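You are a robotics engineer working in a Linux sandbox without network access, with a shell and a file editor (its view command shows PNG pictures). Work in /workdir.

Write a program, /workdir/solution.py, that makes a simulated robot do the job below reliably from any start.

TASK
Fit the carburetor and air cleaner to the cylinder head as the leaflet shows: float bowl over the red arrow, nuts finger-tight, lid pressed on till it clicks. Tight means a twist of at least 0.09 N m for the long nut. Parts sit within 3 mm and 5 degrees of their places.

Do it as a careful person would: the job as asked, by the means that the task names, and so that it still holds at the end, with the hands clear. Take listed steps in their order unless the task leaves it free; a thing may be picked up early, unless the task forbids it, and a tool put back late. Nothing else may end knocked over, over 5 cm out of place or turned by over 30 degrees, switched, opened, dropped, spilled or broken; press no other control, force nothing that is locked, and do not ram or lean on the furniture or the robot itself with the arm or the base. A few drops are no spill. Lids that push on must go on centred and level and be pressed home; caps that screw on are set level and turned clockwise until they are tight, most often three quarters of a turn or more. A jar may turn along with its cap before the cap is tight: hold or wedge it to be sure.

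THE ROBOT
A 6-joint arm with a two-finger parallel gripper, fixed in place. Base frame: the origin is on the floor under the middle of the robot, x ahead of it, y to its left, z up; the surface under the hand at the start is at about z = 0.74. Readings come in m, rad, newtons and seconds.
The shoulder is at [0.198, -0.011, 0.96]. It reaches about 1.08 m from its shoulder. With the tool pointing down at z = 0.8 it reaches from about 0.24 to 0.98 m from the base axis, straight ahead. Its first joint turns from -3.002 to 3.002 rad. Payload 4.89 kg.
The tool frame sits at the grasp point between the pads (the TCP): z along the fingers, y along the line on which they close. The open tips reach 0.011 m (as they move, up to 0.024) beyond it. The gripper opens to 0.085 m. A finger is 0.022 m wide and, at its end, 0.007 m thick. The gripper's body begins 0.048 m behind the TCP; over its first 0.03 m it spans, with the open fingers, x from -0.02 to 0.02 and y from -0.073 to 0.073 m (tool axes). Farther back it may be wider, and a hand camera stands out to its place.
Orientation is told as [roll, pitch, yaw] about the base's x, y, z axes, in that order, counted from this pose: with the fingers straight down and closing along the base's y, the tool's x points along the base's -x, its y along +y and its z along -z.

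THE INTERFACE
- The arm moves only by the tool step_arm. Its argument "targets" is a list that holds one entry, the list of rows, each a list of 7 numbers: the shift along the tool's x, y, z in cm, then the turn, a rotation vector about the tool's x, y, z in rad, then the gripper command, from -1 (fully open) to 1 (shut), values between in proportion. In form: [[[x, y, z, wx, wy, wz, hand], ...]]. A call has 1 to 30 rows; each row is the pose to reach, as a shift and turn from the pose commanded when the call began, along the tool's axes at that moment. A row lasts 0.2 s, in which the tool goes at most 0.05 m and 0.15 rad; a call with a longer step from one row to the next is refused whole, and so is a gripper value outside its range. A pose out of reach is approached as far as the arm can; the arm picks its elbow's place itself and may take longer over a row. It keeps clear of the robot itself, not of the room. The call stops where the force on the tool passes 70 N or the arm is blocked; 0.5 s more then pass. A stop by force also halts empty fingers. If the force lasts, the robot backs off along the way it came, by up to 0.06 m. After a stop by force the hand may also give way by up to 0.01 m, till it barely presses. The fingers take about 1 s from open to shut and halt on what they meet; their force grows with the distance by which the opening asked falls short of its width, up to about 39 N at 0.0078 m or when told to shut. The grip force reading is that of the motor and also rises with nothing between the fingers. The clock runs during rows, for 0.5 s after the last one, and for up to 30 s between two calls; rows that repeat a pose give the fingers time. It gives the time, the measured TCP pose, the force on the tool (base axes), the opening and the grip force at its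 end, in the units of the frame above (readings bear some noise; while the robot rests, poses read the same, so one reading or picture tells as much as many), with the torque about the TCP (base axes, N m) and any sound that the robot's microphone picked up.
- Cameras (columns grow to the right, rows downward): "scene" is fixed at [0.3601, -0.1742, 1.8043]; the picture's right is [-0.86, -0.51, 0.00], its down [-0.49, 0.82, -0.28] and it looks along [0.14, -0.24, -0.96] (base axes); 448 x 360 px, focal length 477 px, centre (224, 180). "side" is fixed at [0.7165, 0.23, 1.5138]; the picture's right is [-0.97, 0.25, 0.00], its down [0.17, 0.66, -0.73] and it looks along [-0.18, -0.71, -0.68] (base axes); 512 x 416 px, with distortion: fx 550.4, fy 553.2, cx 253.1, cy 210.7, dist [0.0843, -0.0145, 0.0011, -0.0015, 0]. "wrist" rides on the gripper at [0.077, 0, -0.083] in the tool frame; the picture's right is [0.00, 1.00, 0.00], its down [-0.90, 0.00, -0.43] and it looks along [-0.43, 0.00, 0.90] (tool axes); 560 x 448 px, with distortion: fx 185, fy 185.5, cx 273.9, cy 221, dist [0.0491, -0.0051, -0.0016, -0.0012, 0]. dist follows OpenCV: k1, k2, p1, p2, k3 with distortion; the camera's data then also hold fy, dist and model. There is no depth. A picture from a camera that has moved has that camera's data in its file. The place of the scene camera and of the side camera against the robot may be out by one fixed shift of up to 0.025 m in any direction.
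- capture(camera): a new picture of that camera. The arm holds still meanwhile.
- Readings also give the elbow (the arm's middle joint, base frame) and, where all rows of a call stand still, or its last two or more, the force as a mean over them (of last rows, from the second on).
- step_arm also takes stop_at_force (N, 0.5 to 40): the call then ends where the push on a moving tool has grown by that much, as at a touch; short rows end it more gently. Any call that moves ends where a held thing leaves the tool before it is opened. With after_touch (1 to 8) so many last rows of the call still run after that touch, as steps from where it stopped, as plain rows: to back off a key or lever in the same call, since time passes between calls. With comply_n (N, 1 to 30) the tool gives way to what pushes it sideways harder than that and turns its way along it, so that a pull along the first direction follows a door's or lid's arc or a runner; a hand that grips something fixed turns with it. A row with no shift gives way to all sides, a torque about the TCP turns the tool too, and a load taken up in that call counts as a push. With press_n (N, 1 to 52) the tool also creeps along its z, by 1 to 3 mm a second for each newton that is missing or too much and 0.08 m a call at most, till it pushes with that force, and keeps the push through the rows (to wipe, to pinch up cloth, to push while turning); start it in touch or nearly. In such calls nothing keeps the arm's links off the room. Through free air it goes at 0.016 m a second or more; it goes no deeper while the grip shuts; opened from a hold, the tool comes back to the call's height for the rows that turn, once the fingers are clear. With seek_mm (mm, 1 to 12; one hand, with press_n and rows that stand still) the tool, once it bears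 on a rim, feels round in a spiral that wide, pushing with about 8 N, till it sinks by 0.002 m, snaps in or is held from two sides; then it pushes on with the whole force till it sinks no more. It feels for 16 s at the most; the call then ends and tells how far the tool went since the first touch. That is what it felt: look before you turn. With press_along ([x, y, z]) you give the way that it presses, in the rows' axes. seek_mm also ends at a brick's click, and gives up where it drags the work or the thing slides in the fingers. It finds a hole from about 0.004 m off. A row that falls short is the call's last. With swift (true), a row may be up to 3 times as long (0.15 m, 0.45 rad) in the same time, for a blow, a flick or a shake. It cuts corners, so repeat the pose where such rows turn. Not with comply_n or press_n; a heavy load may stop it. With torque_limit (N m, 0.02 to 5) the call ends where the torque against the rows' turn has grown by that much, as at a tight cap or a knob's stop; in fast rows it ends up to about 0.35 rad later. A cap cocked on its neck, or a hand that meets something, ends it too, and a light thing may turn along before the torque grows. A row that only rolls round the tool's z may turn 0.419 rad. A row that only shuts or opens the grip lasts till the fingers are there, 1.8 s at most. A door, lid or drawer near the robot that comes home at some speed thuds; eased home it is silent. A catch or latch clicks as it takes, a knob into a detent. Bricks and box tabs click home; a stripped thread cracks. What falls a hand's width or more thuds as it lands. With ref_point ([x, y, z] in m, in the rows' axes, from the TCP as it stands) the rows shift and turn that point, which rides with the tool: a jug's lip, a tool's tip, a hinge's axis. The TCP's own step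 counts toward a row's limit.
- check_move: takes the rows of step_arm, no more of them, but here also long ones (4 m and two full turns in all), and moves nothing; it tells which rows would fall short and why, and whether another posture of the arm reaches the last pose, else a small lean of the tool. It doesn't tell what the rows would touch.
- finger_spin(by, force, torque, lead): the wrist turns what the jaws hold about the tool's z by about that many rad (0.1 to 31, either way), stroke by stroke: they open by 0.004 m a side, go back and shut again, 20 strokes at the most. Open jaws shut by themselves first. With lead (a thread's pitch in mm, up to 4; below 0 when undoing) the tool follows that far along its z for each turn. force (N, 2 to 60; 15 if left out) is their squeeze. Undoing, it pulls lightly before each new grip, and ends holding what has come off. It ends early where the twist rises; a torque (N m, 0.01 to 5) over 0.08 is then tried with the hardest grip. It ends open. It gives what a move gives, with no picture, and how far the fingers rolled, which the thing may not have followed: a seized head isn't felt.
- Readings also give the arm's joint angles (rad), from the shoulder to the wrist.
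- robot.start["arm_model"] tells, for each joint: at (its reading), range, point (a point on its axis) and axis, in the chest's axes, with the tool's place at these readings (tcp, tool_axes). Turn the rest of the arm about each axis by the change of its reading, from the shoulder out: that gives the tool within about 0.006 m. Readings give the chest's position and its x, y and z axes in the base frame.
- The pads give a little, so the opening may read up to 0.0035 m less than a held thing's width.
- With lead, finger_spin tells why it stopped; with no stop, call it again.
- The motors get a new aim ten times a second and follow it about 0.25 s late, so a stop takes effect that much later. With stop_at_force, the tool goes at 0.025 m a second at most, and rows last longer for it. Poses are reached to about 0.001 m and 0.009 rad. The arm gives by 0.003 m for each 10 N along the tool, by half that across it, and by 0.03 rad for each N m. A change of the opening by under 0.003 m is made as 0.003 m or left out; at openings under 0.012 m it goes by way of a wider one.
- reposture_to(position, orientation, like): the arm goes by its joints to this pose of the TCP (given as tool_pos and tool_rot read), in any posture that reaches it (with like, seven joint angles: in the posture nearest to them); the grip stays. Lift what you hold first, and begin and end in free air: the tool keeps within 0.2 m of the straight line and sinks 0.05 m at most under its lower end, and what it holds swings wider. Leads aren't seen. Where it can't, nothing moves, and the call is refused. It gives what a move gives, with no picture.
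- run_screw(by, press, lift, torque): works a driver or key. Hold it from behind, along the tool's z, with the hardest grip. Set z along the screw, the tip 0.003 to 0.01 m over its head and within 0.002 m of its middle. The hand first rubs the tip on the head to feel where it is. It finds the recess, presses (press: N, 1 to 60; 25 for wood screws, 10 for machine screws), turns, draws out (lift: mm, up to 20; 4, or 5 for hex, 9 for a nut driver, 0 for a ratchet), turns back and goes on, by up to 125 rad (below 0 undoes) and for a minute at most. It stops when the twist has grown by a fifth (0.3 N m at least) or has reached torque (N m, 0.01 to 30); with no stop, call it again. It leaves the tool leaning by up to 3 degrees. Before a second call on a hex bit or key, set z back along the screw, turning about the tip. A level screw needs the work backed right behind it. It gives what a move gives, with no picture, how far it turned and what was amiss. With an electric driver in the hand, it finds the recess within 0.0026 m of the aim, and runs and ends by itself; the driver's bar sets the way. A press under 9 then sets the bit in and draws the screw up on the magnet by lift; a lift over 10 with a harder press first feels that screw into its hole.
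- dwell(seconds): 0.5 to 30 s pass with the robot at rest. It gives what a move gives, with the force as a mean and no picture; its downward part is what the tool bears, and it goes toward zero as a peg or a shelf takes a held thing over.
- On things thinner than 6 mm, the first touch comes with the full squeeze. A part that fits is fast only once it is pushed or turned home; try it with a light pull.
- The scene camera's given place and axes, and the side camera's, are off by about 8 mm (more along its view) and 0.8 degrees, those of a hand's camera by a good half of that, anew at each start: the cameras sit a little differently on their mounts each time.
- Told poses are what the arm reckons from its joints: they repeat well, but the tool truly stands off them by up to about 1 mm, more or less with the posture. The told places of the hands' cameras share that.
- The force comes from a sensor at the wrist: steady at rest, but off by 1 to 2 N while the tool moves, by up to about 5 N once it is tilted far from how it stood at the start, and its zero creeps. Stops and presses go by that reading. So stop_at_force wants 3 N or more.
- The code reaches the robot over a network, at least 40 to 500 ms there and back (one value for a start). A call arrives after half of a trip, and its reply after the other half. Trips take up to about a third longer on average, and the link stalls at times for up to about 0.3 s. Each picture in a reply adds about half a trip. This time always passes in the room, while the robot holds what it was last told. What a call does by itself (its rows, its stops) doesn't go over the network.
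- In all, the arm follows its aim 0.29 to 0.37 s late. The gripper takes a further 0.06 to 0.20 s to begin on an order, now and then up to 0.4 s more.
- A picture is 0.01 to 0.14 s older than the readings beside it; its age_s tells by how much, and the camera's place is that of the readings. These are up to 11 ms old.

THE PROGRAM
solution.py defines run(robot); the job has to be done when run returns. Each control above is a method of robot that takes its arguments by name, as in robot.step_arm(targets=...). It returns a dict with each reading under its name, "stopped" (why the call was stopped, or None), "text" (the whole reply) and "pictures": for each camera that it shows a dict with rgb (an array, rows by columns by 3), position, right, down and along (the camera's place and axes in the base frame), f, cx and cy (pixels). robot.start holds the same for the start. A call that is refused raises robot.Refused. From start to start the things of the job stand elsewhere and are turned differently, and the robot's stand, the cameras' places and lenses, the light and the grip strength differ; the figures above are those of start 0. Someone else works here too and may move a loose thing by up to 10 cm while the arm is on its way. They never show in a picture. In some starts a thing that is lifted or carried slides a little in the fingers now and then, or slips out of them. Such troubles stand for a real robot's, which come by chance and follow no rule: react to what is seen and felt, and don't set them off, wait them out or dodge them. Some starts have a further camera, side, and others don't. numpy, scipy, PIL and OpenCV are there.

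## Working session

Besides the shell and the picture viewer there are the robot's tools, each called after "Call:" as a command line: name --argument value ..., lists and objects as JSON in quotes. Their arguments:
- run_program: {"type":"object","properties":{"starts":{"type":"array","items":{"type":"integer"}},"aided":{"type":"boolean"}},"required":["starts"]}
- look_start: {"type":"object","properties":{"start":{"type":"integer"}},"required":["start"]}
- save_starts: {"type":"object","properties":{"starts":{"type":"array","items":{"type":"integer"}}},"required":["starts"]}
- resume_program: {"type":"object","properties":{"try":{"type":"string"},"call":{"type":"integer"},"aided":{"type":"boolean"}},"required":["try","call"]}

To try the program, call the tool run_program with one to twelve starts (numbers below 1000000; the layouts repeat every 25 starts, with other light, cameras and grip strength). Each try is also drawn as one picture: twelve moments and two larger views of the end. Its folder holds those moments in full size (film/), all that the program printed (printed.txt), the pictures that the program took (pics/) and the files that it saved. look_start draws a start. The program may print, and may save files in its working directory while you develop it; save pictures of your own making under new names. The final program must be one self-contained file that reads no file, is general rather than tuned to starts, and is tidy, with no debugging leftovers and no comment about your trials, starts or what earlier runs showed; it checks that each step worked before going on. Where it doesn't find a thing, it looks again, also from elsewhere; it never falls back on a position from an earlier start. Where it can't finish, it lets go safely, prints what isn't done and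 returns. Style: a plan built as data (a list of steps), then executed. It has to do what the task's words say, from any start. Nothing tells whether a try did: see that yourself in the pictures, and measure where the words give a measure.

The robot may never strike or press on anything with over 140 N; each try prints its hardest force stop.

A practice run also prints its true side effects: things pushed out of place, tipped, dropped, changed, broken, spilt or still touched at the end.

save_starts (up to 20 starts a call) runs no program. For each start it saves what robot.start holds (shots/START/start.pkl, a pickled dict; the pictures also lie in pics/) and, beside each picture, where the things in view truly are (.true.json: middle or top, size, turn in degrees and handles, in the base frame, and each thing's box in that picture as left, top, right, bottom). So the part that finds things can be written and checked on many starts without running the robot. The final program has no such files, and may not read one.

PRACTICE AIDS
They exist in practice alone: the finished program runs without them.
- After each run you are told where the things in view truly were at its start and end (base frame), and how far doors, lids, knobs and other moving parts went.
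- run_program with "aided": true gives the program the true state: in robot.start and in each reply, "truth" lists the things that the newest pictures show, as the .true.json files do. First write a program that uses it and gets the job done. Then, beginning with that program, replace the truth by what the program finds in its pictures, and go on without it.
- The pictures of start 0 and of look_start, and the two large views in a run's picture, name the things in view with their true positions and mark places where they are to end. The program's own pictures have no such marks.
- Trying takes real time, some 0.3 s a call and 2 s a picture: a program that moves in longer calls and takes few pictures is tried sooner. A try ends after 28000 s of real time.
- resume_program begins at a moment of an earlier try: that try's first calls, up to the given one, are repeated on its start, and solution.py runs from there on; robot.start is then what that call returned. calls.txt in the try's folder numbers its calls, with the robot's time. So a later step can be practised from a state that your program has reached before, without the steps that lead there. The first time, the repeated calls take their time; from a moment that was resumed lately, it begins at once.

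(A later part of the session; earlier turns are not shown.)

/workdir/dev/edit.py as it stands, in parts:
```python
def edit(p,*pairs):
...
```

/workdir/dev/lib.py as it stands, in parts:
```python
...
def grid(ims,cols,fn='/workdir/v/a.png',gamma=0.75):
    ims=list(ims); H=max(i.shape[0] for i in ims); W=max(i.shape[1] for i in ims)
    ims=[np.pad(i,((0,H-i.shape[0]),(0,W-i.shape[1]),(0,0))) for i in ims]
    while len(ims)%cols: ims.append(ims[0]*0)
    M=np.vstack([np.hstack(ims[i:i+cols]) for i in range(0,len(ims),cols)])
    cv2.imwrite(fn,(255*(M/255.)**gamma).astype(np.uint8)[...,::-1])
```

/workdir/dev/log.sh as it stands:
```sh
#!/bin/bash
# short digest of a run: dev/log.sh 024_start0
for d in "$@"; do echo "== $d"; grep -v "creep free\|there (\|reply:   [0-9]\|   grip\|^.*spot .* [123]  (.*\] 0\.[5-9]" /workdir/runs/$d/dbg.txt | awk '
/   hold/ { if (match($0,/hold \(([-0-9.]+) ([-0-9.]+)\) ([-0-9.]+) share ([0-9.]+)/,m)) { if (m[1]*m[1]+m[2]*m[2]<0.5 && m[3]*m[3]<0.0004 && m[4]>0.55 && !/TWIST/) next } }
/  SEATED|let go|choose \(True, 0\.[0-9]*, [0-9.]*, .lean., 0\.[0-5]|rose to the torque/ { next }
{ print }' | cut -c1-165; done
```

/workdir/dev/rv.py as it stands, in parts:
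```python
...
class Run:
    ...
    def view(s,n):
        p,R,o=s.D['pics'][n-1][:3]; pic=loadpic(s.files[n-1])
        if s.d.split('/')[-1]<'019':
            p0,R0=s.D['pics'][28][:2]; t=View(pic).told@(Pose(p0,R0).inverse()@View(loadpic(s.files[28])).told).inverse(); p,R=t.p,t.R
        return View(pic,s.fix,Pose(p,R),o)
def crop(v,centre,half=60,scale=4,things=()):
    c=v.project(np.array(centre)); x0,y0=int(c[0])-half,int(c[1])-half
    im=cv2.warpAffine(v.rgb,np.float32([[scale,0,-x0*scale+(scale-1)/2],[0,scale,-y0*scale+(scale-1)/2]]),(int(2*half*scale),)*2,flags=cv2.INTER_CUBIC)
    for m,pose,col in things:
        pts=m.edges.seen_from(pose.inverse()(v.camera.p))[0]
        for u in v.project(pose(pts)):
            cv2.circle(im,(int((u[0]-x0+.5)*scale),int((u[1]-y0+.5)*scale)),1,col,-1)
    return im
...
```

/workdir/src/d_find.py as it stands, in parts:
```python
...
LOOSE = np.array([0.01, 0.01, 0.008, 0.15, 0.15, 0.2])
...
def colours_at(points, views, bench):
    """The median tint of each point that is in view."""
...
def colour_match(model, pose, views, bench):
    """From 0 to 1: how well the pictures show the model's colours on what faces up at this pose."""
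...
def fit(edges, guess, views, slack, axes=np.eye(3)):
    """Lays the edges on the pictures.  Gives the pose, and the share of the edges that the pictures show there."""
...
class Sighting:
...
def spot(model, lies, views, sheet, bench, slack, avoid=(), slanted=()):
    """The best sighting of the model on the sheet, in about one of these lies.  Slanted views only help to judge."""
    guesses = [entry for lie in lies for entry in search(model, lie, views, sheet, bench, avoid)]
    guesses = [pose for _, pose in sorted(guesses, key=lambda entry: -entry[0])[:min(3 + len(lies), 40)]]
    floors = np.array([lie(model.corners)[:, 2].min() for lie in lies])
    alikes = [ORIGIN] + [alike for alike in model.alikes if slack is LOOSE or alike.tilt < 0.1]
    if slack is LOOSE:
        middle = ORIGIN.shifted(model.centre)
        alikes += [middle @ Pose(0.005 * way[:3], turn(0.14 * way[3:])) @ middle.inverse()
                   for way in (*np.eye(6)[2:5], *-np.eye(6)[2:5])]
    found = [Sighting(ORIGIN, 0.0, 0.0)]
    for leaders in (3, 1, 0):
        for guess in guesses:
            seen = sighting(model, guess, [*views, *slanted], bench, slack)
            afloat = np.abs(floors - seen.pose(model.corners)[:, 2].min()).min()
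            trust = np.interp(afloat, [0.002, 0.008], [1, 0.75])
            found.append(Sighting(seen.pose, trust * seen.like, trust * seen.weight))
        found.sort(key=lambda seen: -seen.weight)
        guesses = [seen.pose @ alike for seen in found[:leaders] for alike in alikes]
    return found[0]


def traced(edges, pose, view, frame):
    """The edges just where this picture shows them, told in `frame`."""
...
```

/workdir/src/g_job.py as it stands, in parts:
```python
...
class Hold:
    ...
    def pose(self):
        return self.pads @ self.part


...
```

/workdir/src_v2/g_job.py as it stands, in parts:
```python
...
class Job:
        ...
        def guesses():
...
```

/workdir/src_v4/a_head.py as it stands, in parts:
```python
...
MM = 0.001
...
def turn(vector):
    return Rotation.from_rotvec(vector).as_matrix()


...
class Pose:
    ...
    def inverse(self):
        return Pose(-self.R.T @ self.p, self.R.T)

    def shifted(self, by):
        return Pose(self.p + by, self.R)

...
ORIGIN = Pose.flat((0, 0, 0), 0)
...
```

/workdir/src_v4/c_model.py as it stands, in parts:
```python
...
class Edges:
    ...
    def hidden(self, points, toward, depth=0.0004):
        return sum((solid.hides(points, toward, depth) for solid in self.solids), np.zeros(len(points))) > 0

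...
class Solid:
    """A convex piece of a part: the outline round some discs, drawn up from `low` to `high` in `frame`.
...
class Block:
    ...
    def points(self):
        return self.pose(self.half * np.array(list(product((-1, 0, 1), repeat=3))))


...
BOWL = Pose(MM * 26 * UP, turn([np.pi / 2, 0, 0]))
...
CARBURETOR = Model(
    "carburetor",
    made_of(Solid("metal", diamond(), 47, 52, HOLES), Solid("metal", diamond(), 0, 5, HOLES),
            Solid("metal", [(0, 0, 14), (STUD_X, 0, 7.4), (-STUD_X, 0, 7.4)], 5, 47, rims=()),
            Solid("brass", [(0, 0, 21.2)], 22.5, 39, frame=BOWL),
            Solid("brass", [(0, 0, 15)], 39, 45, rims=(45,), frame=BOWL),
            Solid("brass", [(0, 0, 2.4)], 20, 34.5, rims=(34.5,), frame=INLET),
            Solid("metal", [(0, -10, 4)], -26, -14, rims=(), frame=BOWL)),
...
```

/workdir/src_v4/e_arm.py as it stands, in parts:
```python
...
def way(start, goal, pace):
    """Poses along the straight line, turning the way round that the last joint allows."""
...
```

```bash
cd /workdir && dev/log.sh 051_start15 | grep -v "   hold\|reply: stopped in row [0-9]*: touch" | cut -c1-150
```

```text
== 051_start15
[79s p12] SURVEY [-2.795 -4.15  -0.095  0.716 -1.349 -0.074] 0.7400 (540.5 -471.6 740.0) rv(0.004 0.002 -2.356) 0.69 12 missing []
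[133s p18]     creep TOUCH (-0.2 -0.1 133.8) 0.4 1.5 1.4
[142s p19]     creep TOUCH (-0.3 -0.0 133.5) 0.0 0.5 2.8
[152s p20]     creep TOUCH (0.0 0.1 133.4) 1.2 1.0 3.3
[161s p21]     creep TOUCH (-0.2 -0.2 133.7) 0.5 0.4 0.4
[201s p26] spot insulator block 2  (572.5 -303.4 739.1) [0 -0 -17] 0.49 w13.3 /11.9 2s TRUE (577 -290 747) y-17 t0
[254s p31]     creep TOUCH (0.1 0.3 133.0) 0.2 0.5 3.1
[264s p32]     creep TOUCH (0.1 0.2 133.2) 0.0 0.4 3.4
[273s p33]     creep TOUCH (0.2 0.2 133.4) 1.1 1.2 3.9
[370s p43]     creep TOUCH (-0.0 0.6 131.9) 0.9 0.5 0.8 -1.2
[381s p44]     creep TOUCH (0.1 0.1 132.4) -0.6 -0.4 1.6 3.8
[391s p45]     creep TOUCH (-1.1 -0.8 133.4) -0.3 0.4 3.7
[456s p54]     reply: stopped in row 5: the held thing left the to   (135.2 60.9 165.1) [-1.2, -0.6, 0.2] 0.0504
[456s p54] !! TROUBLE move it slipped in the fingers
[456s p54]   recover carburetor held (486.8 -609.8 960.2)
[481s p57] spot carburetor 3 FALLEN (348.6 -647.1 798.8) [113 4 -167] 0.41 w17.4 /15.5 98s TRUE (440 -597 773) y15 t90
[531s p60] spot carburetor 4 FALLEN (329.3 -602.5 776.9) [66 -1 11] 0.28 w16.4 /15.4 92s TRUE (440 -597 773) y15 t90
[580s p66] spot carburetor 6 FALLEN (1126.8 -365.2 773.0) [61 2 -93] 0.39 w26.3 /30.0 482s TRUE (440 -597 773) y15 t90
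[613s p69] spot carburetor 3 FALLEN (1127.9 -479.6 757.3) [-86 2 -32] 0.44 w22.3 /27.6 82s TRUE (440 -597 773) y15 t90
[613s p69] !! TROUBLE look_round there is no place to look from
[613s p69]   choose (False, 2.08, 0.0588, 'lean', 0.42) RESCUE (0.0 4.9 31.5) slope 0.01
[665s p71] !! TROUBLE take the fingers missed it
[665s p71]   recover carburetor  (334.6 -629.0 794.5)
[683s p74] spot carburetor 3 FALLEN (449.2 -622.9 761.3) [-91 -36 17] 0.33 w14.7 /14.3 89s TRUE (440 -597 773) y15 t90
[738s p77] spot carburetor 4 FALLEN (442.2 -570.4 765.6) [-89 59 -164] 0.22 w13.5 /13.2 82s TRUE (440 -597 773) y15 t90
[787s p83] spot carburetor 6 FALLEN (-34.3 -689.5 770.7) [-31 62 -170] 0.39 w27.2 /29.1 573s TRUE (440 -597 773) y15 t90
[826s p84] !! TROUBLE look_round there is no place to look from
[845s p90] spot carburetor 6 FALLEN (439.3 -576.5 759.4) [-74 32 -161] 0.30 w19.2 /18.1 538s TRUE (440 -597 773) y15 t90
[892s p93] spot carburetor 3 FALLEN (455.0 -622.2 775.0) [-100 -59 23] 0.35 w16.0 /15.4 99s TRUE (440 -597 773) y15 t90
[945s p96] spot carburetor 4 FALLEN (445.8 -623.1 765.7) [-90 -31 14] 0.29 w17.7 /16.9 91s TRUE (440 -597 773) y15 t90
[945s p96]   choose (False, 2.59, 0.0424, 'lean', 0.62) RESCUE (3.4 -38.8 31.9) slope 0.45
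[983s p97]    NOT THERE (445.0 -621.9 765.8) rv(-1.456 -0.603 -0.244) 0.13 TRUE (440 -597 773) y15 t90
[983s p97] !! TROUBLE take it is no longer where it was seen
[983s p97]   recover carburetor  (402.7 -589.3 841.0)
[999s p100] spot carburetor 3 FALLEN (456.2 -622.0 778.8) [-107 -60 29] 0.32 w14.7 /14.4 100s TRUE (440 -597 773) y15 t90
[1052s p103] spot carburetor 4 FALLEN (452.7 -621.4 767.8) [-94 -57 15] 0.26 w16.8 /16.3 92s TRUE (440 -597 773) y15 t90
[1101s p109] spot carburetor 6 FALLEN (-34.0 -689.6 771.3) [-32 62 -170] 0.40 w27.8 /30.4 651s TRUE (440 -597 773) y15 t90
[1139s p110] !! TROUBLE look_round there is no place to look from
[1139s p110]   choose (False, 2.84, 0.0424, 'lean', 0.85) RESCUE (3.6 -38.5 32.2) slope 0.75
[1168s p111]    NOT THERE (453.2 -622.0 767.7) rv(-1.354 -0.928 -0.616) 0.14 TRUE (440 -597 773) y15 t90
[1168s p111] !! TROUBLE take it is no longer where it was seen
[1168s p111]   recover carburetor  (388.2 -576.3 820.5)
[1185s p114] spot carburetor 3 FALLEN (458.3 -620.9 778.3) [-107 -64 28] 0.32 w14.5 /14.1 117s TRUE (440 -597 773) y15 t90
[1234s p117] spot carburetor 4 FALLEN (445.8 -623.3 763.7) [-90 -31 13] 0.27 w16.3 /15.9 98s TRUE (440 -597 773) y15 t90
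[1283s p123] spot carburetor 6 FALLEN (1033.7 -462.8 774.8) [65 0 43] 0.44 w26.0 /27.3 562s TRUE (440 -597 773) y15 t90
[1316s p126] spot carburetor 3 FALLEN (1113.7 -549.2 764.1) [-80 47 10] 0.38 w17.2 /17.8 86s TRUE (440 -597 773) y15 t90
[1316s p126] !! TROUBLE look_round there is no place to look from
[1316s p126]   choose (False, 2.58, 0.0424, 'lean', 0.61) RESCUE (3.4 -38.8 31.9) slope 0.44
[1364s p128]    NOT THERE (445.7 -622.8 764.0) rv(-1.453 -0.591 -0.239) 0.13 TRUE (440 -597 773) y15 t90
[1366s p128] !! TROUBLE take it is no longer where it was seen
[1366s p128]   recover carburetor  (402.9 -589.5 839.9)
[1381s p131] spot carburetor 3 FALLEN (447.8 -622.9 762.2) [-89 -33 14] 0.35 w15.4 /15.3 95s TRUE (440 -597 773) y15 t90
[1437s p134] spot carburetor 4 FALLEN (452.6 -621.2 767.3) [-93 -57 16] 0.25 w15.7 /15.1 84s TRUE (440 -597 773) y15 t90
[1486s p140] spot carburetor 6 FALLEN (438.4 -572.9 761.1) [-89 41 -164] 0.50 w33.1 /32.7 547s TRUE (440 -597 773) y15 t90
[1533s p143] spot carburetor 3 FALLEN (441.7 -572.7 767.8) [-78 59 -155] 0.33 w14.9 /14.8 105s TRUE (440 -597 773) y15 t90
[1586s p146] spot carburetor 4 FALLEN (453.2 -621.2 766.5) [-92 -57 15] 0.26 w16.5 /15.9 85s TRUE (440 -597 773) y15 t90
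[1586s p146]   choose (False, 2.83, 0.0424, 'lean', 0.84) RESCUE (3.6 -38.4 32.3) slope 0.74
[1638s p149]     reply: stopped in row 7: the held thing left the to   (166.0 45.2 70.4) [0.2, -1.1, -0.9] 0.0344
[1638s p149] !! TROUBLE move it slipped in the fingers
[1638s p149]   recover carburetor held (416.6 -596.1 834.2)
[1662s p152] spot carburetor 3 FALLEN (334.2 -650.4 795.7) [117 -1 -169] 0.35 w14.5 /14.9 103s TRUE (455 -590 775) y6 t104
[1719s p155] spot carburetor 4 FALLEN (327.1 -602.4 776.1) [65 4 10] 0.28 w15.5 /13.0 99s TRUE (455 -590 775) y6 t104
[1768s p161] spot carburetor 6 FALLEN (453.9 -619.8 770.6) [-105 -0 5] 0.44 w28.0 /31.9 591s TRUE (455 -590 775) y6 t104
[1814s p164] spot carburetor 3 FALLEN (334.8 -651.8 795.6) [116 -2 -170] 0.35 w14.0 /13.3 101s TRUE (455 -590 775) y6 t104
[1871s p167] spot carburetor 4 FALLEN (319.9 -652.0 797.9) [114 3 -165] 0.26 w14.7 /13.6 100s TRUE (455 -590 775) y6 t104
[1871s p167]   choose (False, 2.12, 0.0588, 'lean', 0.42) RESCUE (0.0 4.8 31.6) slope -0.06
[1918s p169] !! TROUBLE take the fingers missed it
[1918s p169]   recover carburetor  (331.4 -627.9 793.9)
[1935s p172] spot carburetor 3 FALLEN (455.4 -617.5 768.7) [-102 1 10] 0.40 w17.0 /14.1 100s TRUE (455 -590 775) y6 t104
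[1991s p175] spot carburetor 4 FALLEN (455.1 -622.6 776.2) [-116 31 26] 0.24 w14.8 /14.7 91s TRUE (455 -590 775) y6 t104
[2041s p181] spot carburetor 6 FALLEN (454.2 -619.7 770.8) [-105 -0 6] 0.44 w28.1 /29.2 554s TRUE (455 -590 775) y6 t104
[2087s p184] spot carburetor 3 FALLEN (454.5 -619.6 770.7) [-105 -1 5] 0.38 w16.0 /13.3 81s TRUE (455 -590 775) y6 t104
[2139s p187] spot carburetor 4 FALLEN (454.2 -619.1 775.1) [-110 -2 6] 0.26 w16.3 /15.4 79s TRUE (455 -590 775) y6 t104
[2139s p187]   choose (False, 2.39, 0.0424, 'lean', 0.84) RESCUE (-0.0 -40.1 30.9) slope 0.03
[2191s p190]   free place (477.9 -658.5 740.0) rv(0.000 0.000 -0.945)
[2207s p190]     creep TOUCH (176.1 88.2 3.1) 0.8 3.2
[2227s p193] spot carburetor 3 FALLEN (484.5 -656.4 740.6) [0 0 -54] 0.54 w24.5 /23.4 87s TRUE (477 -665 766) y-54 t0
[2283s p196] spot carburetor 4 FALLEN (484.5 -657.0 740.5) [-0 -1 -54] 0.53 w32.6 /31.2 81s TRUE (477 -665 766) y-54 t0
[2354s p201]     creep TOUCH (-0.2 -0.7 151.4) -0.2 -0.3 -0.6 -0.4 -0.3
[2376s p202]     creep TOUCH (0.1 0.2 133.0) 0.5 1.3 4.0
[2386s p203]     creep TOUCH (-0.1 0.2 133.0) 1.1 1.2 4.1
[2396s p204]     creep TOUCH (-0.1 0.2 132.9) 1.3 1.2 3.1
[2569s p223] !! TROUBLE travel there is no clear way for the arm
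[2569s p223] !! TROUBLE travel there is no clear way for the arm
[2569s p223] !! TROUBLE travel there is no clear way for the arm
[2577s p226]   choose (False, 2.55, 0.0182, 'lean', 0.13)
[2598s p227] !! TROUBLE take it is no longer where it was seen
[2598s p227]   recover long nut  (494.1 -558.1 811.8)
[2626s p230]   choose (False, 2.66, 0.0182, 'lean', 0.26)
[2654s p233]   free place (482.0 -575.5 740.5) rv(0.000 0.000 -0.281)
[2669s p233]     creep TOUCH (110.2 40.0 7.7) 0.7 0.6 2.8
[2674s p233] !! TROUBLE travel there is no clear way for the arm
[2674s p233] !! TROUBLE travel there is no clear way for the arm
[2688s p234] !! TROUBLE travel there is no clear way for the arm
[2688s p234] !! TROUBLE travel there is no clear way for the arm
[2704s p236] spot long nut 3  (536.1 -565.9 740.0) [0 -0 55] 0.27 w6.1 /5.5 5s TRUE (391 -536 747) y-21 t93
[2721s p239] spot long nut 3 FALLEN (391.7 -537.4 738.0) [-3 14 160] 0.55 w12.3 /12.3 26s TRUE (391 -536 747) y-21 t93
[2765s p242] spot long nut 3 FALLEN (391.0 -537.7 737.8) [0 -1 -21] 0.59 w13.1 /12.9 17s TRUE (391 -536 747) y-21 t93
[2815s p246]     reply: stopped in row 10: the held thing left the t thud  (70.3 -69.9 141.6) [0.1, -0.9, -0.7] 0.0053
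[2815s p246] !! TROUBLE move it slipped in the fingers
[2815s p246]   recover long nut held (425.7 -462.5 901.8)
[2849s p249] spot long nut 3 FALLEN (356.5 -556.9 741.9) [27 4 45] 0.59 w12.9 /12.3 30s TRUE (360 -558 747) y134 t90
[2908s p252] spot long nut 3 FALLEN (355.9 -556.5 742.7) [31 2 47] 0.57 w12.6 /12.6 17s TRUE (360 -558 747) y134 t90
[2971s p257]     creep TOUCH (-22.1 -0.5 150.3) 0.3 0.2 0.3 0.8 3.8
[2984s p258]     creep TOUCH (-21.8 -0.7 150.1) 0.7 0.7 0.8 1.3 3.7
[2996s p259]     creep TOUCH (-20.4 0.2 151.5) -0.1 0.3 0.1 3.3
[3010s p260]     creep TOUCH (-22.6 -0.4 148.6) 0.2 0.0 -0.4 -0.5 -0.2 0.1
[3023s p261]     creep TOUCH (-21.8 0.9 151.5) 0.4 0.5 0.7 1.7 1.7
[3314s p269] spot long nut 3  (357.3 -773.9 740.0) [-0 0 16] 0.43 w9.2 /8.7 6s TRUE (357 -773 747) y-164 t93
[3682s p292]     reply: stopped in row 9: the held thing left the to thud  (183.4 52.2 204.5) [0.5, -1.8, -1.2] 0.0332
[3682s p292] !! TROUBLE move it slipped in the fingers
[3682s p292]   recover foam pad held (438.8 -637.1 970.1)
[3712s p295] spot foam pad 3 FALLEN (448.0 -660.8 741.0) [8 1 -125] 0.94 w20.1 /4.5 8s TRUE (448 -659 744) y54 t0
[3747s p298] spot foam pad 4 FALLEN (447.7 -660.5 740.4) [-4 1 54] 0.81 w24.5 /12.9 12s TRUE (448 -659 744) y54 t0
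[3847s p311]     reply: stopped in row 11: the held thing left the t thud  (167.3 -69.9 151.3) [-0.7, -1.3, -1.6] 0.0561
[3847s p311] !! TROUBLE move it slipped in the fingers
[3847s p311]   recover air cleaner lid held (372.5 -540.7 930.4)
[3871s p314] spot air cleaner lid 3 FALLEN (217.5 -560.9 782.0) [-180 -0 42] 0.41 w12.8 /11.5 20s TRUE (218 -559 761) y-138 t180
[3918s p317] spot air cleaner lid 4 FALLEN (217.5 -560.6 782.4) [-180 -0 41] 0.40 w17.6 /15.9 28s TRUE (218 -559 761) y-138 t180
[3918s p317]   choose (False, 3.7, 0.06, 'lean', 1.12) RESCUE (-47.5 0.0 24.6) slope -0.0
[3972s p320]   free place (271.2 -605.0 781.5) rv(-0.264 0.698 0.689)
[3989s p320]     creep TOUCH (284.6 -95.9 44.7) 0.2 1.3
[4016s p323] spot air cleaner lid 3 FALLEN (286.0 -594.2 740.4) [-1 1 40] 0.58 w14.0 /12.6 19s TRUE (287 -593 761) y-139 t0
[4061s p326] spot air cleaner lid 4 FALLEN (286.2 -594.2 739.9) [-2 0 41] 0.56 w19.1 /16.8 29s TRUE (287 -593 761) y-139 t0
[4167s p334]     reply:  snap  (540.4 -471.1 947.4) [-0.8, 0.5, 21.7] 0.0265
```

```bash
cd /workdir && dev/log.sh 051_start16 | grep -v "reply: stopped in row [0-9]*: touch" | head -50 | cut -c1-130; for s in 13 14 17 18; do echo $s $(grep -c "creep TOUCH" runs/051_start$s/dbg.txt) $(grep -c TWIST runs/051_start$s/dbg.txt); done
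```

```text
== 051_start16
[82s p12] SURVEY [-1.46  -2.119  2.508 -1.51  -7.186 -8.088] 0.7405 (567.0 399.6 740.3) rv(0.002 0.001 -1.571) 0.78 12 missing []
[170s p22] spot insulator block 2  (464.5 524.9 740.4) [0 -0 -24] 0.40 w11.0 /10.1 2s TRUE (468 536 747) y-24 t0
[218s p27]     creep TOUCH (-0.2 0.1 133.5) -0.9 -0.9 -1.0
[226s p28]     creep TOUCH (-0.2 0.2 135.5) 1.6 0.5
[228s p29]    hold (-0.5 0.6) 0.001 share 0.77 0.77 n=294 TRUE (-0.6 9.4 7.1) tilt 0
[235s p29]     creep TOUCH (0.1 0.2 134.4) 1.7 2.5
[237s p30]    hold (-0.6 0.6) 0.001 share 0.77 0.77 n=294 TRUE (-0.8 9.5 7.3) tilt 0
[245s p30]     creep TOUCH (-0.9 0.3 133.7) 1.3 2.2 1.2
[247s p31]    hold (-0.5 0.5) 0.007 share 0.78 0.80 n=294 TRUE (-0.3 9.6 6.6) tilt 0
[255s p31]     creep TOUCH (-0.3 0.3 133.8) 1.3 2.1 2.3
[257s p32]    hold (-0.6 0.6) 0.005 share 0.79 0.79 n=294 TRUE (-0.1 9.5 7.2) tilt 0
[262s p32]     creep TOUCH (-0.5 0.4 137.7) 3.4
[263s p33]    hold (-0.5 0.5) 0.012 share 0.76 0.76 n=294 TRUE (-0.4 9.7 7.0) tilt 0
[268s p33]     creep TOUCH (0.1 0.3 137.0) 2.5
[270s p34]    hold (-0.5 0.5) 0.014 share 0.79 0.79 n=294 TRUE (-1.1 9.7 6.6) tilt 0
[276s p35]    hold (-0.7 0.6) 0.016 share 0.79 0.79 n=294 TRUE (-0.6 9.4 7.4) tilt 0
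[281s p35]     creep TOUCH (0.0 0.5 137.2) 0.7
[283s p36]    hold (-0.7 0.6) 0.025 share 0.78 0.78 n=294 TRUE (-0.8 9.9 6.9) tilt 0
[292s p36]     creep TOUCH (-0.4 0.2 133.9) 1.5 2.0 1.1
[293s p37]    hold (-0.7 0.6) 0.030 share 0.80 0.80 n=294 TRUE (-0.8 9.7 7.6) tilt 0
[299s p38]    hold (-0.8 0.6) 0.030 share 0.79 0.79 n=294 TRUE (-0.8 9.6 7.1) tilt 0
[306s p38]     creep TOUCH (-0.8 0.7 134.3) 1.9 2.6
[307s p39]    hold (-0.7 0.6) 0.032 share 0.78 0.78 n=294 TRUE (0.0 9.7 6.7) tilt 0
[312s p39]     creep TOUCH (-0.8 0.5 137.0) 2.6
[314s p40]    hold (-0.7 0.6) 0.032 share 0.79 0.80 n=294 TRUE (0.0 9.9 7.1) tilt 0
[319s p40]     creep TOUCH (-0.8 0.3 138.2) 1.0
[319s p40] !! TROUBLE set_on it does not go on
[319s p40]   recover insulator block held (565.0 400.0 901.7)
[324s p40]   free place (718.3 453.8 740.5) rv(-0.000 -0.000 -1.574)
[359s p43] spot insulator block 3 FALLEN (717.7 453.8 739.0) [1 0 -90] 0.55 w18.5 /17.8 35s TRUE (728 454 747) y-90 t0
[418s p46] spot insulator block 4 FALLEN (717.6 453.6 740.4) [1 -0 -90] 0.70 w33.1 /30.4 41s TRUE (728 454 747) y-90 t0
[615s p63] spot carburetor 2  (491.6 703.0 740.9) [-0 -0 36] 0.47 w17.0 /7.7 2s TRUE (499 695 766) y37 t0
[934s p94]     creep TOUCH (-21.4 0.2 148.8) 0.0 -0.2 0.0 0.0 -0.7
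[952s p95]     creep TOUCH (-21.5 0.4 147.9) -1.5
[980s p100]   NOT SEATED long nut (-21.5 -0.1 165.1) rv(-3.139 -0.061 0.003) 0.74 TRUE (565 421 896) y-180 t180
[980s p100]   choose (False, 2.27, 0.014, 'lean', 0.56) RESCUE (14.1 0.0 8.4) slope -0.0
[1022s p103]   free place (518.3 533.8 753.5) rv(0.000 0.000 0.098)
[1054s p103]     creep TOUCH (-135.1 -39.9 20.8) -0.1 -0.2 -0.1
[1082s p106] spot long nut 3 FALLEN (511.7 536.4 744.0) [44 -5 7] 0.62 w14.0 /14.0 21s TRUE (509 534 747) y6 t93
[1129s p109] spot long nut 3 FALLEN (511.0 533.3 740.1) [1 2 7] 0.63 w14.0 /11.6 15s TRUE (509 534 747) y6 t93
[1198s p114]     creep TOUCH (-21.7 -0.4 147.6) 0.0 -0.1 0.1 0.3 0.5 0.2
[1794s p144]    hold (0.1 1.1) -0.005 share 0.90 0.91 n=107 TRUE (-0.5 1.5 3.3) tilt 0
[1805s p145]    hold (0.1 1.0) -0.001 share 0.86 0.86 n=107 TRUE (1.1 1.4 3.3) tilt 0
[1819s p146]    hold (0.0 0.8) 0.000 share 0.91 0.91 n=107 TRUE (0.4 1.5 3.0) tilt 0
[1923s p157]     reply:  snap  (566.7 399.5 947.8) [-5.1, -2.6, 20.4] 0.0272
[1924s p157]     reply: stopped in row 4: the held thing left the to   (566.6 399.5 969.3) [-0.7, -0.3, -0.5] 0.0296
13 14 0
14 3 0
17 6 0
18 3 0
```

```bash
cd /workdir && cat > /tmp/a.py <<'E'
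exec(open('/workdir/dev/rv.py').read())
r=Run('/workdir/runs/051_start15')
ims=[]
def E(p,e): return Pose(np.array(p)*MM,Rotation.from_euler('xyz',e,degrees=True).as_matrix())
for n in (91,93,94,95,96,97):
    v=r.view(n); ims.append(crop(v,(.44,-.597,.773),60,3.6))
for n in (185,186,187):
    v=r.view(n); ims.append(crop(v,(.455,-.59,.775),60,3.6,[(CARBURETOR,E((454.2,-619.7,770.8),(-105,0,6)),(255,0,0))]))
grid(ims,3)
E
python3 /tmp/a.py; sed -n 1,215p src/c_model.py
```

```text
# ---------------------------------------------------------------- edge models

class Edges:
    """Points on the edges of a thing, each with its direction and the normal of its wall.

    half: the point lies in the middle of a thin plate, whose faces are this far off.
    girth: the point lies on the axis of a rod, whose outline is this far to the side.
    solids: the pieces that can hide the points.
    """

    def __init__(self, rows, solids=()):
        self.rows, self.solids = rows, solids
        self.point, self.along, self.normal, self.half = (rows[:, i:i + 3] for i in (0, 3, 6, 9))
        self.girth = rows[:, 12:]

    @staticmethod
    def of(point, along, normal=0.0, thickness=0.0, girth=0.0):
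        rows = np.zeros((len(point), 13))
        rows[:, :3], rows[:, 3:6], rows[:, 6:9] = point * MM, along, normal
        rows[:, 11], rows[:, 12] = thickness * MM / 2, girth * MM
        return Edges(rows)

    def __add__(self, other):
        return Edges(np.vstack([self.rows, other.rows]), self.solids + other.solids)

    def at(self, pose):
        turned = [vectors @ pose.R.T for vectors in (self.along, self.normal, self.half)]
        return Edges(np.hstack([pose(self.point), *turned, self.girth]), self.solids)

    def narrowed(self, share):
        return Edges(self.rows * np.r_[1, share, np.ones(11)])

    def above(self, z):
        return Edges(self.rows[self.point[:, 2] > z * MM], self.solids)

    def hidden(self, points, toward, depth=0.0004):
        return sum((solid.hides(points, toward, depth) for solid in self.solids), np.zeros(len(points))) > 0

    def seen_from(self, eye):
        """Points, directions and outward normals of the edges that show from `eye`."""
        toward = unit(eye - self.point)
        beside = unit(np.cross(self.along, toward)) * np.sign(self.girth)
        points = self.point + beside * np.abs(self.girth)
        to_face = self.half * np.sign(np.sum(self.half * toward, 1, keepdims=True))
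        shows = ~self.hidden(points + to_face, toward)
        points = points - to_face * np.sign(np.sum(self.normal * toward, 1, keepdims=True))
        return points[shows], self.along[shows], (self.normal + beside)[shows]


def ring(discs, count):
    """Points round some discs (x, y, radius), and the bearings of their normals; the first one comes twice."""
    angles = np.linspace(0, 2 * np.pi, count + 1)
    rays, discs = np.column_stack([np.cos(angles), np.sin(angles)]), np.array(discs, float)
    outermost = discs[np.argmax(rays @ discs[:, :2].T + discs[:, 2], 1)]
    points = outermost[:, :2] + rays * outermost[:, 2:]
    return np.vstack([points[:-1], points[:1]]), angles


def outline(discs, z, thickness=0.0, hole=False):
    """The level outline round some discs, or of a hole of that shape."""
    points, angles = ring(discs, 360)
    run = np.r_[0, np.cumsum(np.linalg.norm(np.diff(points, axis=0), axis=1))]
    marks = np.linspace(0, run[-1], 4 * round(run[-1] / np.clip(run[-1] / 110, 1, 4) / 4), endpoint=False)
    x, y, angle = (np.interp(marks, run, values) for values in (*points.T, angles))
    normal = np.column_stack([np.cos(angle), np.sin(angle), 0 * x]) * (-1 if hole else 1)
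    return Edges.of(np.column_stack([x, y, 0 * x + z]), np.cross(UP, normal), normal, thickness)


def rod(x, y, radius, low, high):
    axis = np.linspace([x, y, low], [x, y, high], round((high - low) / 1.6) + 1)
    return Edges.of(axis, UP, girth=radius) + Edges.of(axis, UP, girth=-radius)


def corners(length, width, radius, y=0.0):
    return [(i * (length / 2 - radius), y + j * (width / 2 - radius), radius) for i in (-1, 1) for j in (-1, 1)]


@dataclass
class Patch:
    """Points on a surface of one colour."""
    colour: str
    points: np.ndarray
    normals: np.ndarray


def patch(colour, z, *places):
    return Patch(colour, MM * np.array([(x, y, z) for x, y in places]), np.tile(UP, (len(places), 1)))


class Solid:
    """A convex piece of a part: the outline round some discs, drawn up from `low` to `high` in `frame`.

    holes: discs that go right through.  rims: the heights at which its outline shows as an edge.
    """

    def __init__(self, colour, discs, low, high, holes=(), rims=None, frame=ORIGIN):
        points = ring(discs, 24)[0]
        walls = unit(np.diff(points, axis=0)) @ [[0, -1, 0], [1, 0, 0]]
        corner = np.array([(x, y, z) for z in (low, high) for x, y in points[:-1]])
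        self.corners = frame(MM * corner)
        self.normals = np.vstack([walls, UP, -UP]) @ frame.R.T
        self.limits = (self.corners @ self.normals.T).max(0)

        thin = high - low <= 4
        levels = [((low + high) / 2, high - low)] if thin else [(z, 0) for z in ((low, high) if rims is None else rims)]
        edges = [outline(shape, z, thickness, shape is not discs)
                 for z, thickness in levels for shape in [discs] + [[hole] for hole in holes]]
        edges += [rod(*disc, low + 1.5, high - 1.5) for disc in discs if high - low > 9]
        self.edges = sum(edges, Edges(np.zeros((0, 13)), (self,))).at(frame)

        grid = np.array(list(product(*np.linspace(points.min(0), points.max(0), 11).T)))
        inside = np.all(grid @ walls[:, :2].T < np.sum(points[:-1] * walls[:, :2], 1) - 1.5, 1)
        for x, y, radius in holes:
            inside &= np.hypot(*(grid - (x, y)).T) > radius + 1.5
        side = outline(discs, 0)
        spots = [(x, y, z, *normal) for x, y in grid[inside] for z, normal in ((low, -UP), (high, UP))]
        spots += [(x, y, z, *normal) for (x, y, _), normal in zip(side.point[::2] / MM, side.normal[::2])
                  for z in np.linspace(low, high, 5)[1:-1] if high - low > 9]
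        self.patch = Patch(colour, frame(MM * np.array(spots)[:, :3]), np.array(spots)[:, 3:] @ frame.R.T)

    def distance(self, points):
        return (points @ self.normals.T - self.limits).max(-1)

    def hides(self, points, toward, depth):
        """Whether the rays from the points pass through the piece by more than `depth`."""
        rate = toward @ self.normals.T
        reach = (self.limits - depth - points @ self.normals.T) / np.where(rate == 0, 1e-12, rate)
        return np.maximum(np.where(rate < 0, reach, 0).max(-1), 0) < np.where(rate >= 0, reach, np.inf).min(-1)


@dataclass
class Block:
    """A box that the hand must keep out of."""
    pose: Pose
    half: np.ndarray

    def at(self, pose):
        return Block(pose @ self.pose, self.half)

    def distance(self, points):
        beyond = np.abs((points - self.pose.p) @ self.pose.R) - self.half
        return np.linalg.norm(np.maximum(beyond, 0), axis=-1) + np.minimum(beyond.max(-1), 0)

    def points(self):
        return self.pose(self.half * np.array(list(product((-1, 0, 1), repeat=3))))


def block(length, width, height, x=0.0, y=0.0, z=0.0, lean=0.0):
    foot = Pose(MM * np.array([x, y, z]), turn([-lean, 0, 0]))
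    return Block(foot @ Pose.flat(UP * height * MM / 2, 0), MM * np.array([length, width, height]) / 2)


@dataclass
class Pinch:
    """A way to hold a part that lies right side up: the line on which the fingers close, and where they touch."""
    across: float               # degrees from the part's x
    width: float
    touch: tuple
    floor: float                # the fingers reach down to this height
    cost: float = 0.0           # how much less sure it is than the best one
    fits: bool = True           # else it only serves to bring the part to a better place
    skims: bool = False         # the fingertips must bear on what the part lies on
    steepest: float = 60.0      # degrees: the hand leans between -60 and this


@dataclass(eq=False)
class Model:
    name: str
    edges: Edges
    bulk: list                  # blocks that hold it
    pinches: list = ()
    handles: list = ()          # (axis, width, middle): where it can be gripped however it lies
    tumbles: list = ()          # (roll, pitch) in degrees: how else it may lie after a fall
    alikes: list = ()           # other poses in which it looks nearly the same
    patches: list = ()
    symmetric: bool = True      # the same after half a turn
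    rest: float = 0.0           # height of its underside over the bench at the start
    squeeze: float = 0.004      # how far under its width the fingers are told to go
    soft: bool = False          # it squashes between them
    like: float = 0.25          # from close by, a likeness above this counts as found

    def __post_init__(self):
        self.patches = self.patches or [solid.patch for solid in self.edges.solids]
        self.points = np.vstack([piece.points() for piece in self.bulk])
        self.corners = np.vstack([solid.corners for solid in self.edges.solids] or [self.points])
        self.centre = self.bulk[0].pose.p

    def resting(self, axes):
        """Its pose, so turned, on a level surface and over its origin."""
        return Pose(-at_height(axes @ self.centre, (self.corners @ axes[2]).min()), axes)

    def lies(self, props=()):
        """How it may lie after a fall: on one of its sides, or propped up at these angles."""
        sides = [turn(np.radians([0, pitch, 0])) @ turn(np.radians([roll, 0, 0])) for roll, pitch in ((0, 0), *self.tumbles)]
        ways = [heading(angle) for angle in np.arange(4 if self.symmetric else 8) * np.pi / 4]
        propped = [turn(way * angle) @ side for side in sides if abs(side[2, 2]) > 0.999 for angle in props for way in ways]
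        return [self.resting(axes) for axes in sides + propped]


def made_of(*solids):
    return sum((solid.edges for solid in solids[1:]), solids[0].edges)


# Colours as (brightness, red over green, blue over green), in logs against the bench's own colour:
# the middle of the range and its half width.
COLOURS = {
    "blue": ((0.2, -0.56, 0.5), (0.9, 0.3, 0.3)),
    "red": ((0.05, 0.58, -0.02), (0.8, 0.3, 0.2)),
    "brass": ((0.3, -0.04, -0.38), (1.0, 0.15, 0.22)),
    "brown": ((-0.2, 0.22, -0.1), (0.9, 0.22, 0.24)),
    "metal": ((0.4, -0.17, 0.12), (0.9, 0.11, 0.14)),
    "mirror": ((0.5, -0.12, 0.08), (1.1, 0.18, 0.2)),
    "grey": ((0.05, -0.18, 0.17), (0.65, 0.1, 0.1)),
    "black": ((-0.7, -0.15, 0.15), (0.8, 0.1, 0.11)),
    "orange": ((0.1, 0.47, -0.54), (0.7, 0.25, 0.3)),
```

View /workdir/v/a.png

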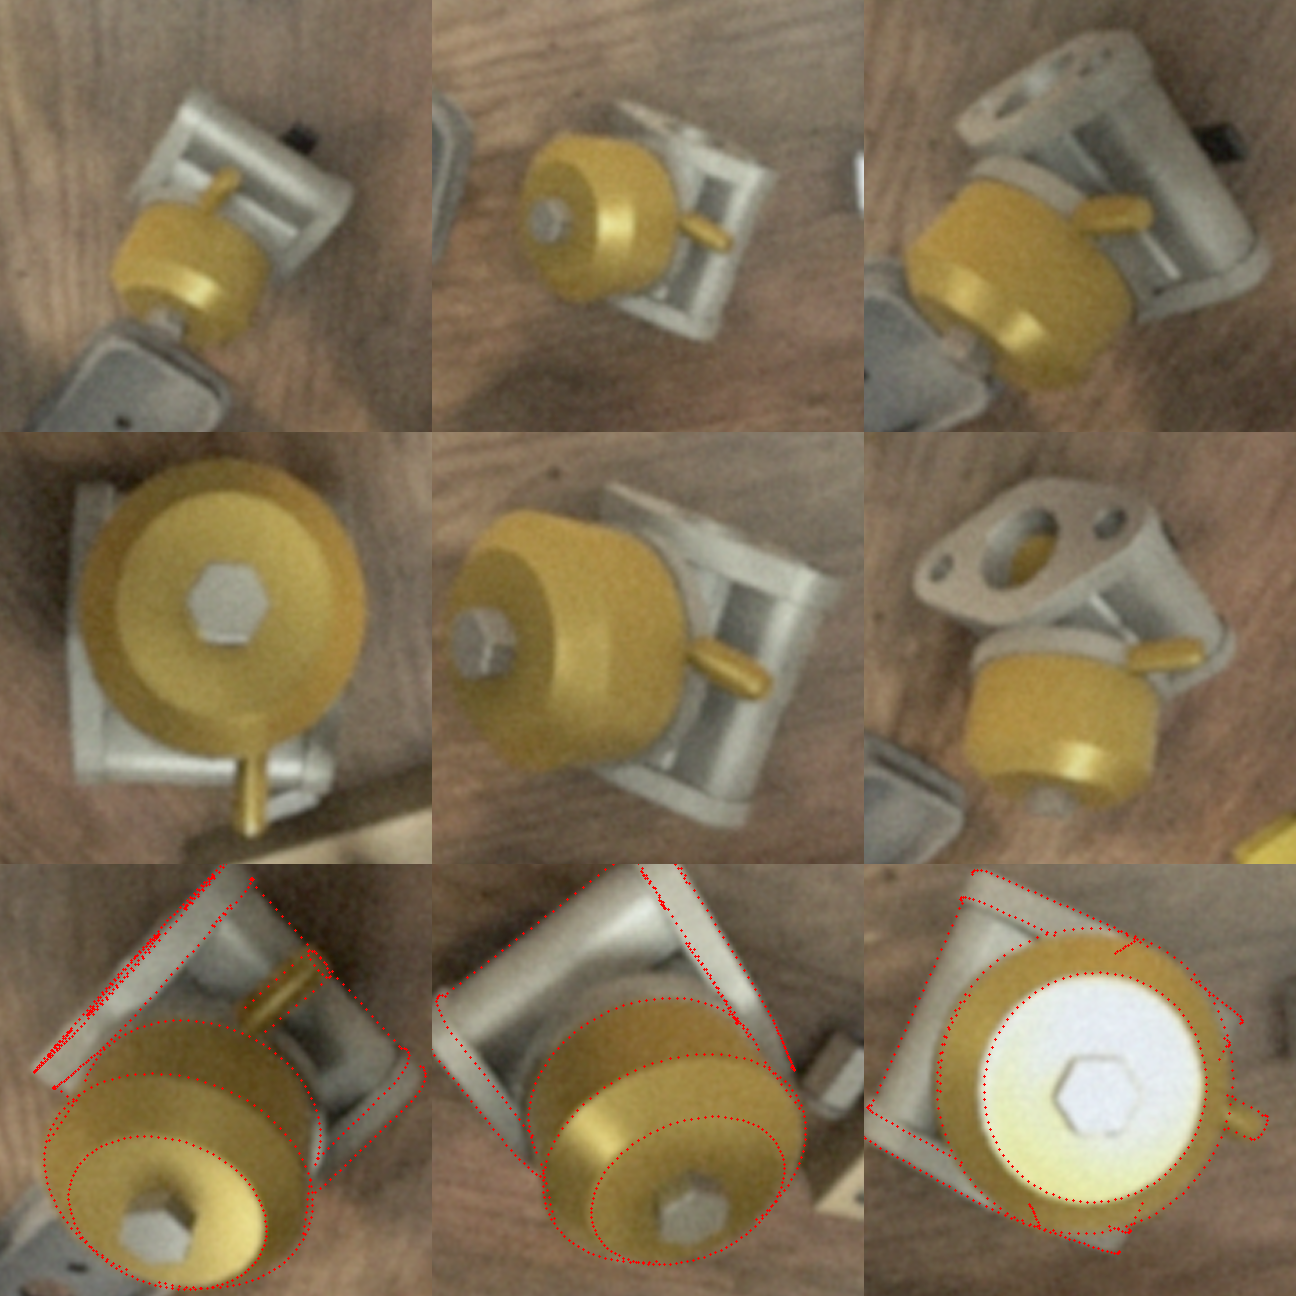

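```bash
cd /workdir && cat > /tmp/a.py <<'E'
exec(open('/workdir/dev/rv.py').read())
r=Run('/workdir/runs/051_start15')
def E(p,e): return Pose(np.array(p)*MM,Rotation.from_euler('xyz',e,degrees=True).as_matrix())
def eul(p): return np.degrees(Rotation.from_matrix(p.R).as_euler('xyz')).round()
m=CARBURETOR
def cols(pose,views):
    for s in m.patches:
        pts=s.points[s.normals@pose.R[2]>.6]; pts=pts[~m.edges.hidden(pts,pose.R[2])]
        if len(pts)>2:
            c=colours_at(pose(pts),views,r.bench); print('    ',s.colour,len(pts),np.percentile(c,[15,50,85],axis=0).T.round(2).tolist())
vs=[r.view(n) for n in range(182,188)]
p,s=fit(m.edges,E((454.2,-619.7,770.8),(-105,0,6)),vs,LOOSE); print(p.p,eul(p),s,colour_match(m,p,vs,r.bench)); cols(p,vs)
vs=[r.view(n) for n in range(91,97)]
res=[]
for pitch in (-30,-40,-50,-60):
    R=Rotation.from_euler('xyz',(-90,pitch,15),degrees=True).as_matrix()
    for dx in (-6,0,6):
        g=Pose(np.array([.44+dx*MM,-.597,.773])-R@[0,-.0115,.026],R)
        p,s=fit(m.edges,g,vs,LOOSE); p,s=fit(m.edges,p,vs,LOOSE); res.append((s,p)); 
res.sort(key=lambda e:-e[0])
for s,p in res[:5]: print(p.p,eul(p),s,colour_match(m,p,vs,r.bench),'low',p(m.corners)[:,2].min())
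p=res[0][1]; cols(p,vs)
grid([crop(v,(.44,-.597,.773),60,3.6,[(m,p,(255,0,0))]) for v in vs],3)
vs=[r.view(n) for n in range(191,197)]
p,s=fit(m.edges,E((484.5,-657,740.5),(0,0,-54)),vs,LOOSE); print(p.p,eul(p),s,colour_match(m,p,vs,r.bench)); cols(p,vs)
print(r.bench)
E
python3 /tmp/a.py
```

```text
[ 0.4542 -0.6198  0.7704] [-104.   -1.    6.] 0.5182119011878967 0.4724688118510464
     metal 21 [[-0.07, 0.19, 0.32], [-0.17, -0.13, -0.09], [-0.15, 0.04, 0.08]]
     brass 29 [[-0.15, -0.02, 0.14], [-0.05, -0.0, 0.03], [-0.49, -0.46, -0.36]]
     brass 61 [[0.21, 0.43, 0.55], [-0.15, -0.1, -0.04], [-0.39, -0.24, 0.07]]
     brass 6 [[-0.13, -0.09, -0.03], [-0.02, -0.01, 0.0], [-0.42, -0.4, -0.39]]
[ 0.452  -0.6219  0.7625] [-89. -41.  15.] 0.5164831280708313 0.6869864882969476 low 0.7403640176465186
[ 0.4521 -0.6219  0.7622] [-89. -40.  15.] 0.48997506499290466 0.6852334671406077 low 0.7399725896479733
[ 0.4499 -0.6221  0.764 ] [-91. -29.  12.] 0.3395645022392273 0.7482671003688416 low 0.7389794436533533
[ 0.4601 -0.6197  0.7656] [-90. -55.  15.] 0.3340027630329132 0.6743393658299028 low 0.7399991048322969
[ 0.4469 -0.6227  0.7642] [-91. -32.  13.] 0.3317529857158661 0.6999230262491829 low 0.7397030819994871
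     metal 32 [[-0.2, 0.01, 0.21], [-0.18, -0.14, -0.07], [-0.07, 0.08, 0.11]]
     brass 46 [[-0.38, -0.11, 0.04], [-0.0, 0.02, 0.04], [-0.52, -0.48, -0.42]]
     brass 61 [[-0.31, -0.2, -0.07], [-0.08, -0.01, 0.01], [-0.48, -0.42, 0.01]]
     brass 12 [[-0.07, -0.02, -0.01], [-0.02, -0.01, -0.01], [-0.44, -0.32, -0.27]]
[ 0.4845 -0.657   0.7405] [ -0.  -0. -54.] 0.557204008102417 0.8842730218460579
     metal 32 [[0.25, 0.27, 0.41], [-0.19, -0.18, -0.18], [0.11, 0.12, 0.13]]
     brass 48 [[-0.3, -0.07, 0.09], [-0.02, 0.02, 0.04], [-0.52, -0.48, -0.41]]
     brass 9 [[-0.31, -0.19, -0.15], [0.0, 0.01, 0.03], [-0.43, -0.39, -0.37]]
     metal 9 [[-0.19, 0.01, 0.19], [-0.18, -0.17, -0.17], [0.1, 0.13, 0.13]]
[ 4.6302  0.1811 -0.2443]
```

View /workdir/v/a.png

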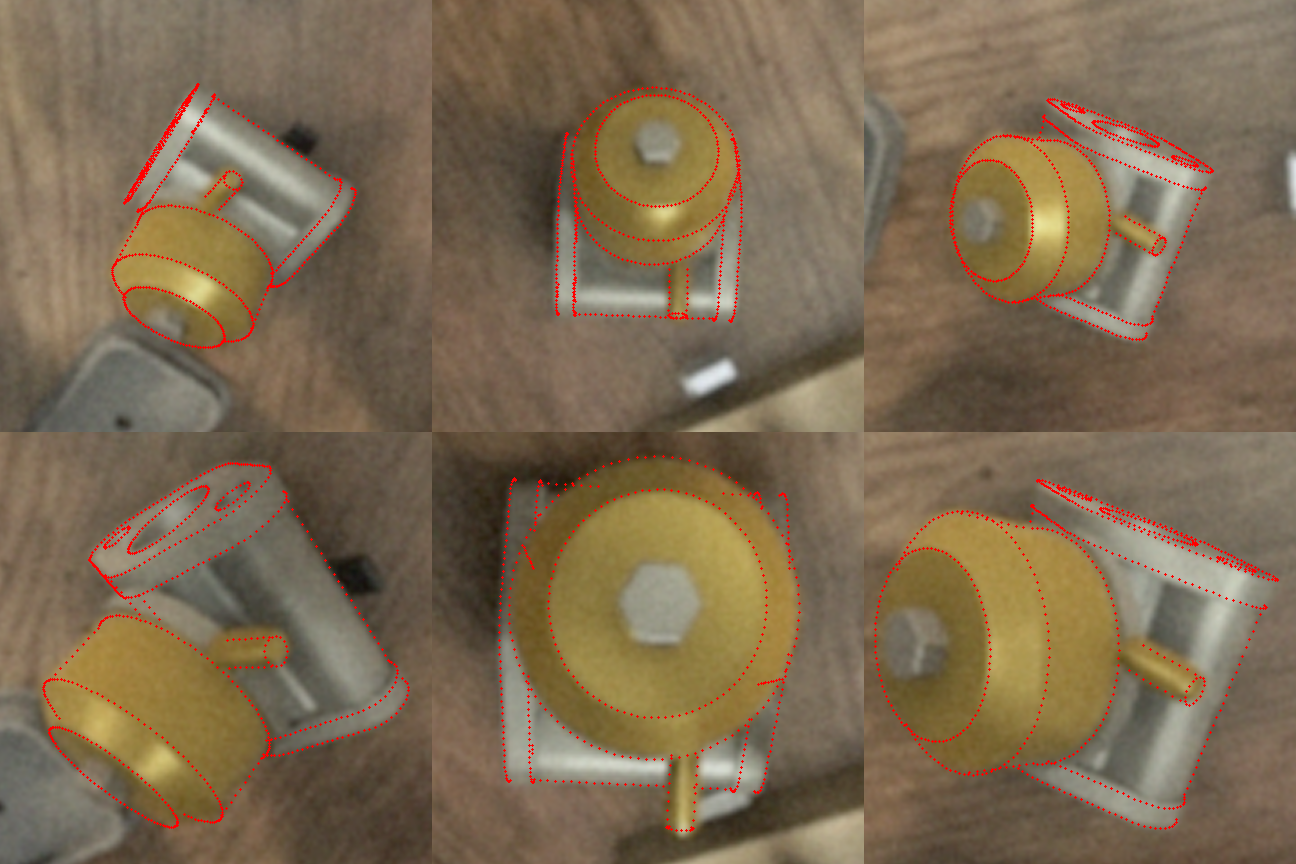

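```bash
cd /workdir && python3 - <<'E'
exec(open('dev/edit.py').read())
edit('src/d_find.py',
(("    if slack is LOOSE:\n        middle = ORIGIN","    found = [Sighting(ORIGIN, 0.0, 0.0)]"),
"""    nudges = [Pose(0.005 * way[:3], turn(0.14 * way[3:])) for way in (*np.eye(6)[2:5], *-np.eye(6)[2:5]) if slack is LOOSE]
"""),
("    for leaders in (3, 1, 0):","    for leaders in (3, 1, 1, 0):"),
("""        guesses = [seen.pose @ alike for seen in found[:leaders] for alike in alikes]
""","""        guesses = [seen.pose @ alike for seen in found[:leaders] for alike in alikes]
        for seen, nudge in product(found[:leaders], nudges):
            middle = ORIGIN.shifted(seen.pose(model.centre))
            guesses.append(middle @ nudge @ middle.inverse() @ seen.pose)
"""))
edit('src/c_model.py',
("""            Solid("brass", [(0, 0, 2.4)], 20""","""            Solid("metal", [(0, 0, 5)], 45, 49.5, rims=(49.5,), frame=BOWL),
            Solid("brass", [(0, 0, 2.4)], 20"""))
E
cat dev/edit.py; sed -n '/^def spot/,/^def traced/p' src/d_find.py
cat > /tmp/a.py <<'E'
exec(open('/workdir/dev/rv.py').read())
r=Run('/workdir/runs/051_start15')
def E(p,e): return Pose(np.array(p)*MM,Rotation.from_euler('xyz',e,degrees=True).as_matrix())
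m=CARBURETOR
vs=[r.view(n) for n in (91,93,94,95,96,97)]
p,s=fit(m.edges,E((452,-621.9,762.5),(-89,-41,15)),vs,LOOSE); print(s,colour_match(m,p,vs,r.bench))
grid([crop(v,(.44,-.597,.773),55,3.6,[(m,p,(255,0,0))]) for v in vs],3)
E
python3 /tmp/a.py
```

```text
def edit(p,*pairs):
    p='/workdir/'+p; s=open(p).read()
    for a,b in pairs:
        if isinstance(a,tuple):
            i=s.index(a[0]); j=s.index(a[1],i); s=s[:i]+b+s[j:]
        else:
            assert a in s,a
            s=s.replace(a,b)
    open(p,'w').write(s)
def spot(model, lies, views, sheet, bench, slack, avoid=(), slanted=()):
    """The best sighting of the model on the sheet, in about one of these lies.  Slanted views only help to judge."""
    guesses = [entry for lie in lies for entry in search(model, lie, views, sheet, bench, avoid)]
    guesses = [pose for _, pose in sorted(guesses, key=lambda entry: -entry[0])[:min(3 + len(lies), 40)]]
    floors = np.array([lie(model.corners)[:, 2].min() for lie in lies])
    alikes = [ORIGIN] + [alike for alike in model.alikes if slack is LOOSE or alike.tilt < 0.1]
    nudges = [Pose(0.005 * way[:3], turn(0.14 * way[3:])) for way in (*np.eye(6)[2:5], *-np.eye(6)[2:5]) if slack is LOOSE]
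    found = [Sighting(ORIGIN, 0.0, 0.0)]
    for leaders in (3, 1, 1, 0):
        for guess in guesses:
            seen = sighting(model, guess, [*views, *slanted], bench, slack)
            afloat = np.abs(floors - seen.pose(model.corners)[:, 2].min()).min()
            trust = np.interp(afloat, [0.002, 0.008], [1, 0.75])
            found.append(Sighting(seen.pose, trust * seen.like, trust * seen.weight))
        found.sort(key=lambda seen: -seen.weight)
        guesses = [seen.pose @ alike for seen in found[:leaders] for alike in alikes]
        for seen, nudge in product(found[:leaders], nudges):
            middle = ORIGIN.shifted(seen.pose(model.centre))
            guesses.append(middle @ nudge @ middle.inverse() @ seen.pose)
    return found[0]


def traced(edges, pose, view, frame):
0.5041081309318542 0.7497258410631948
```

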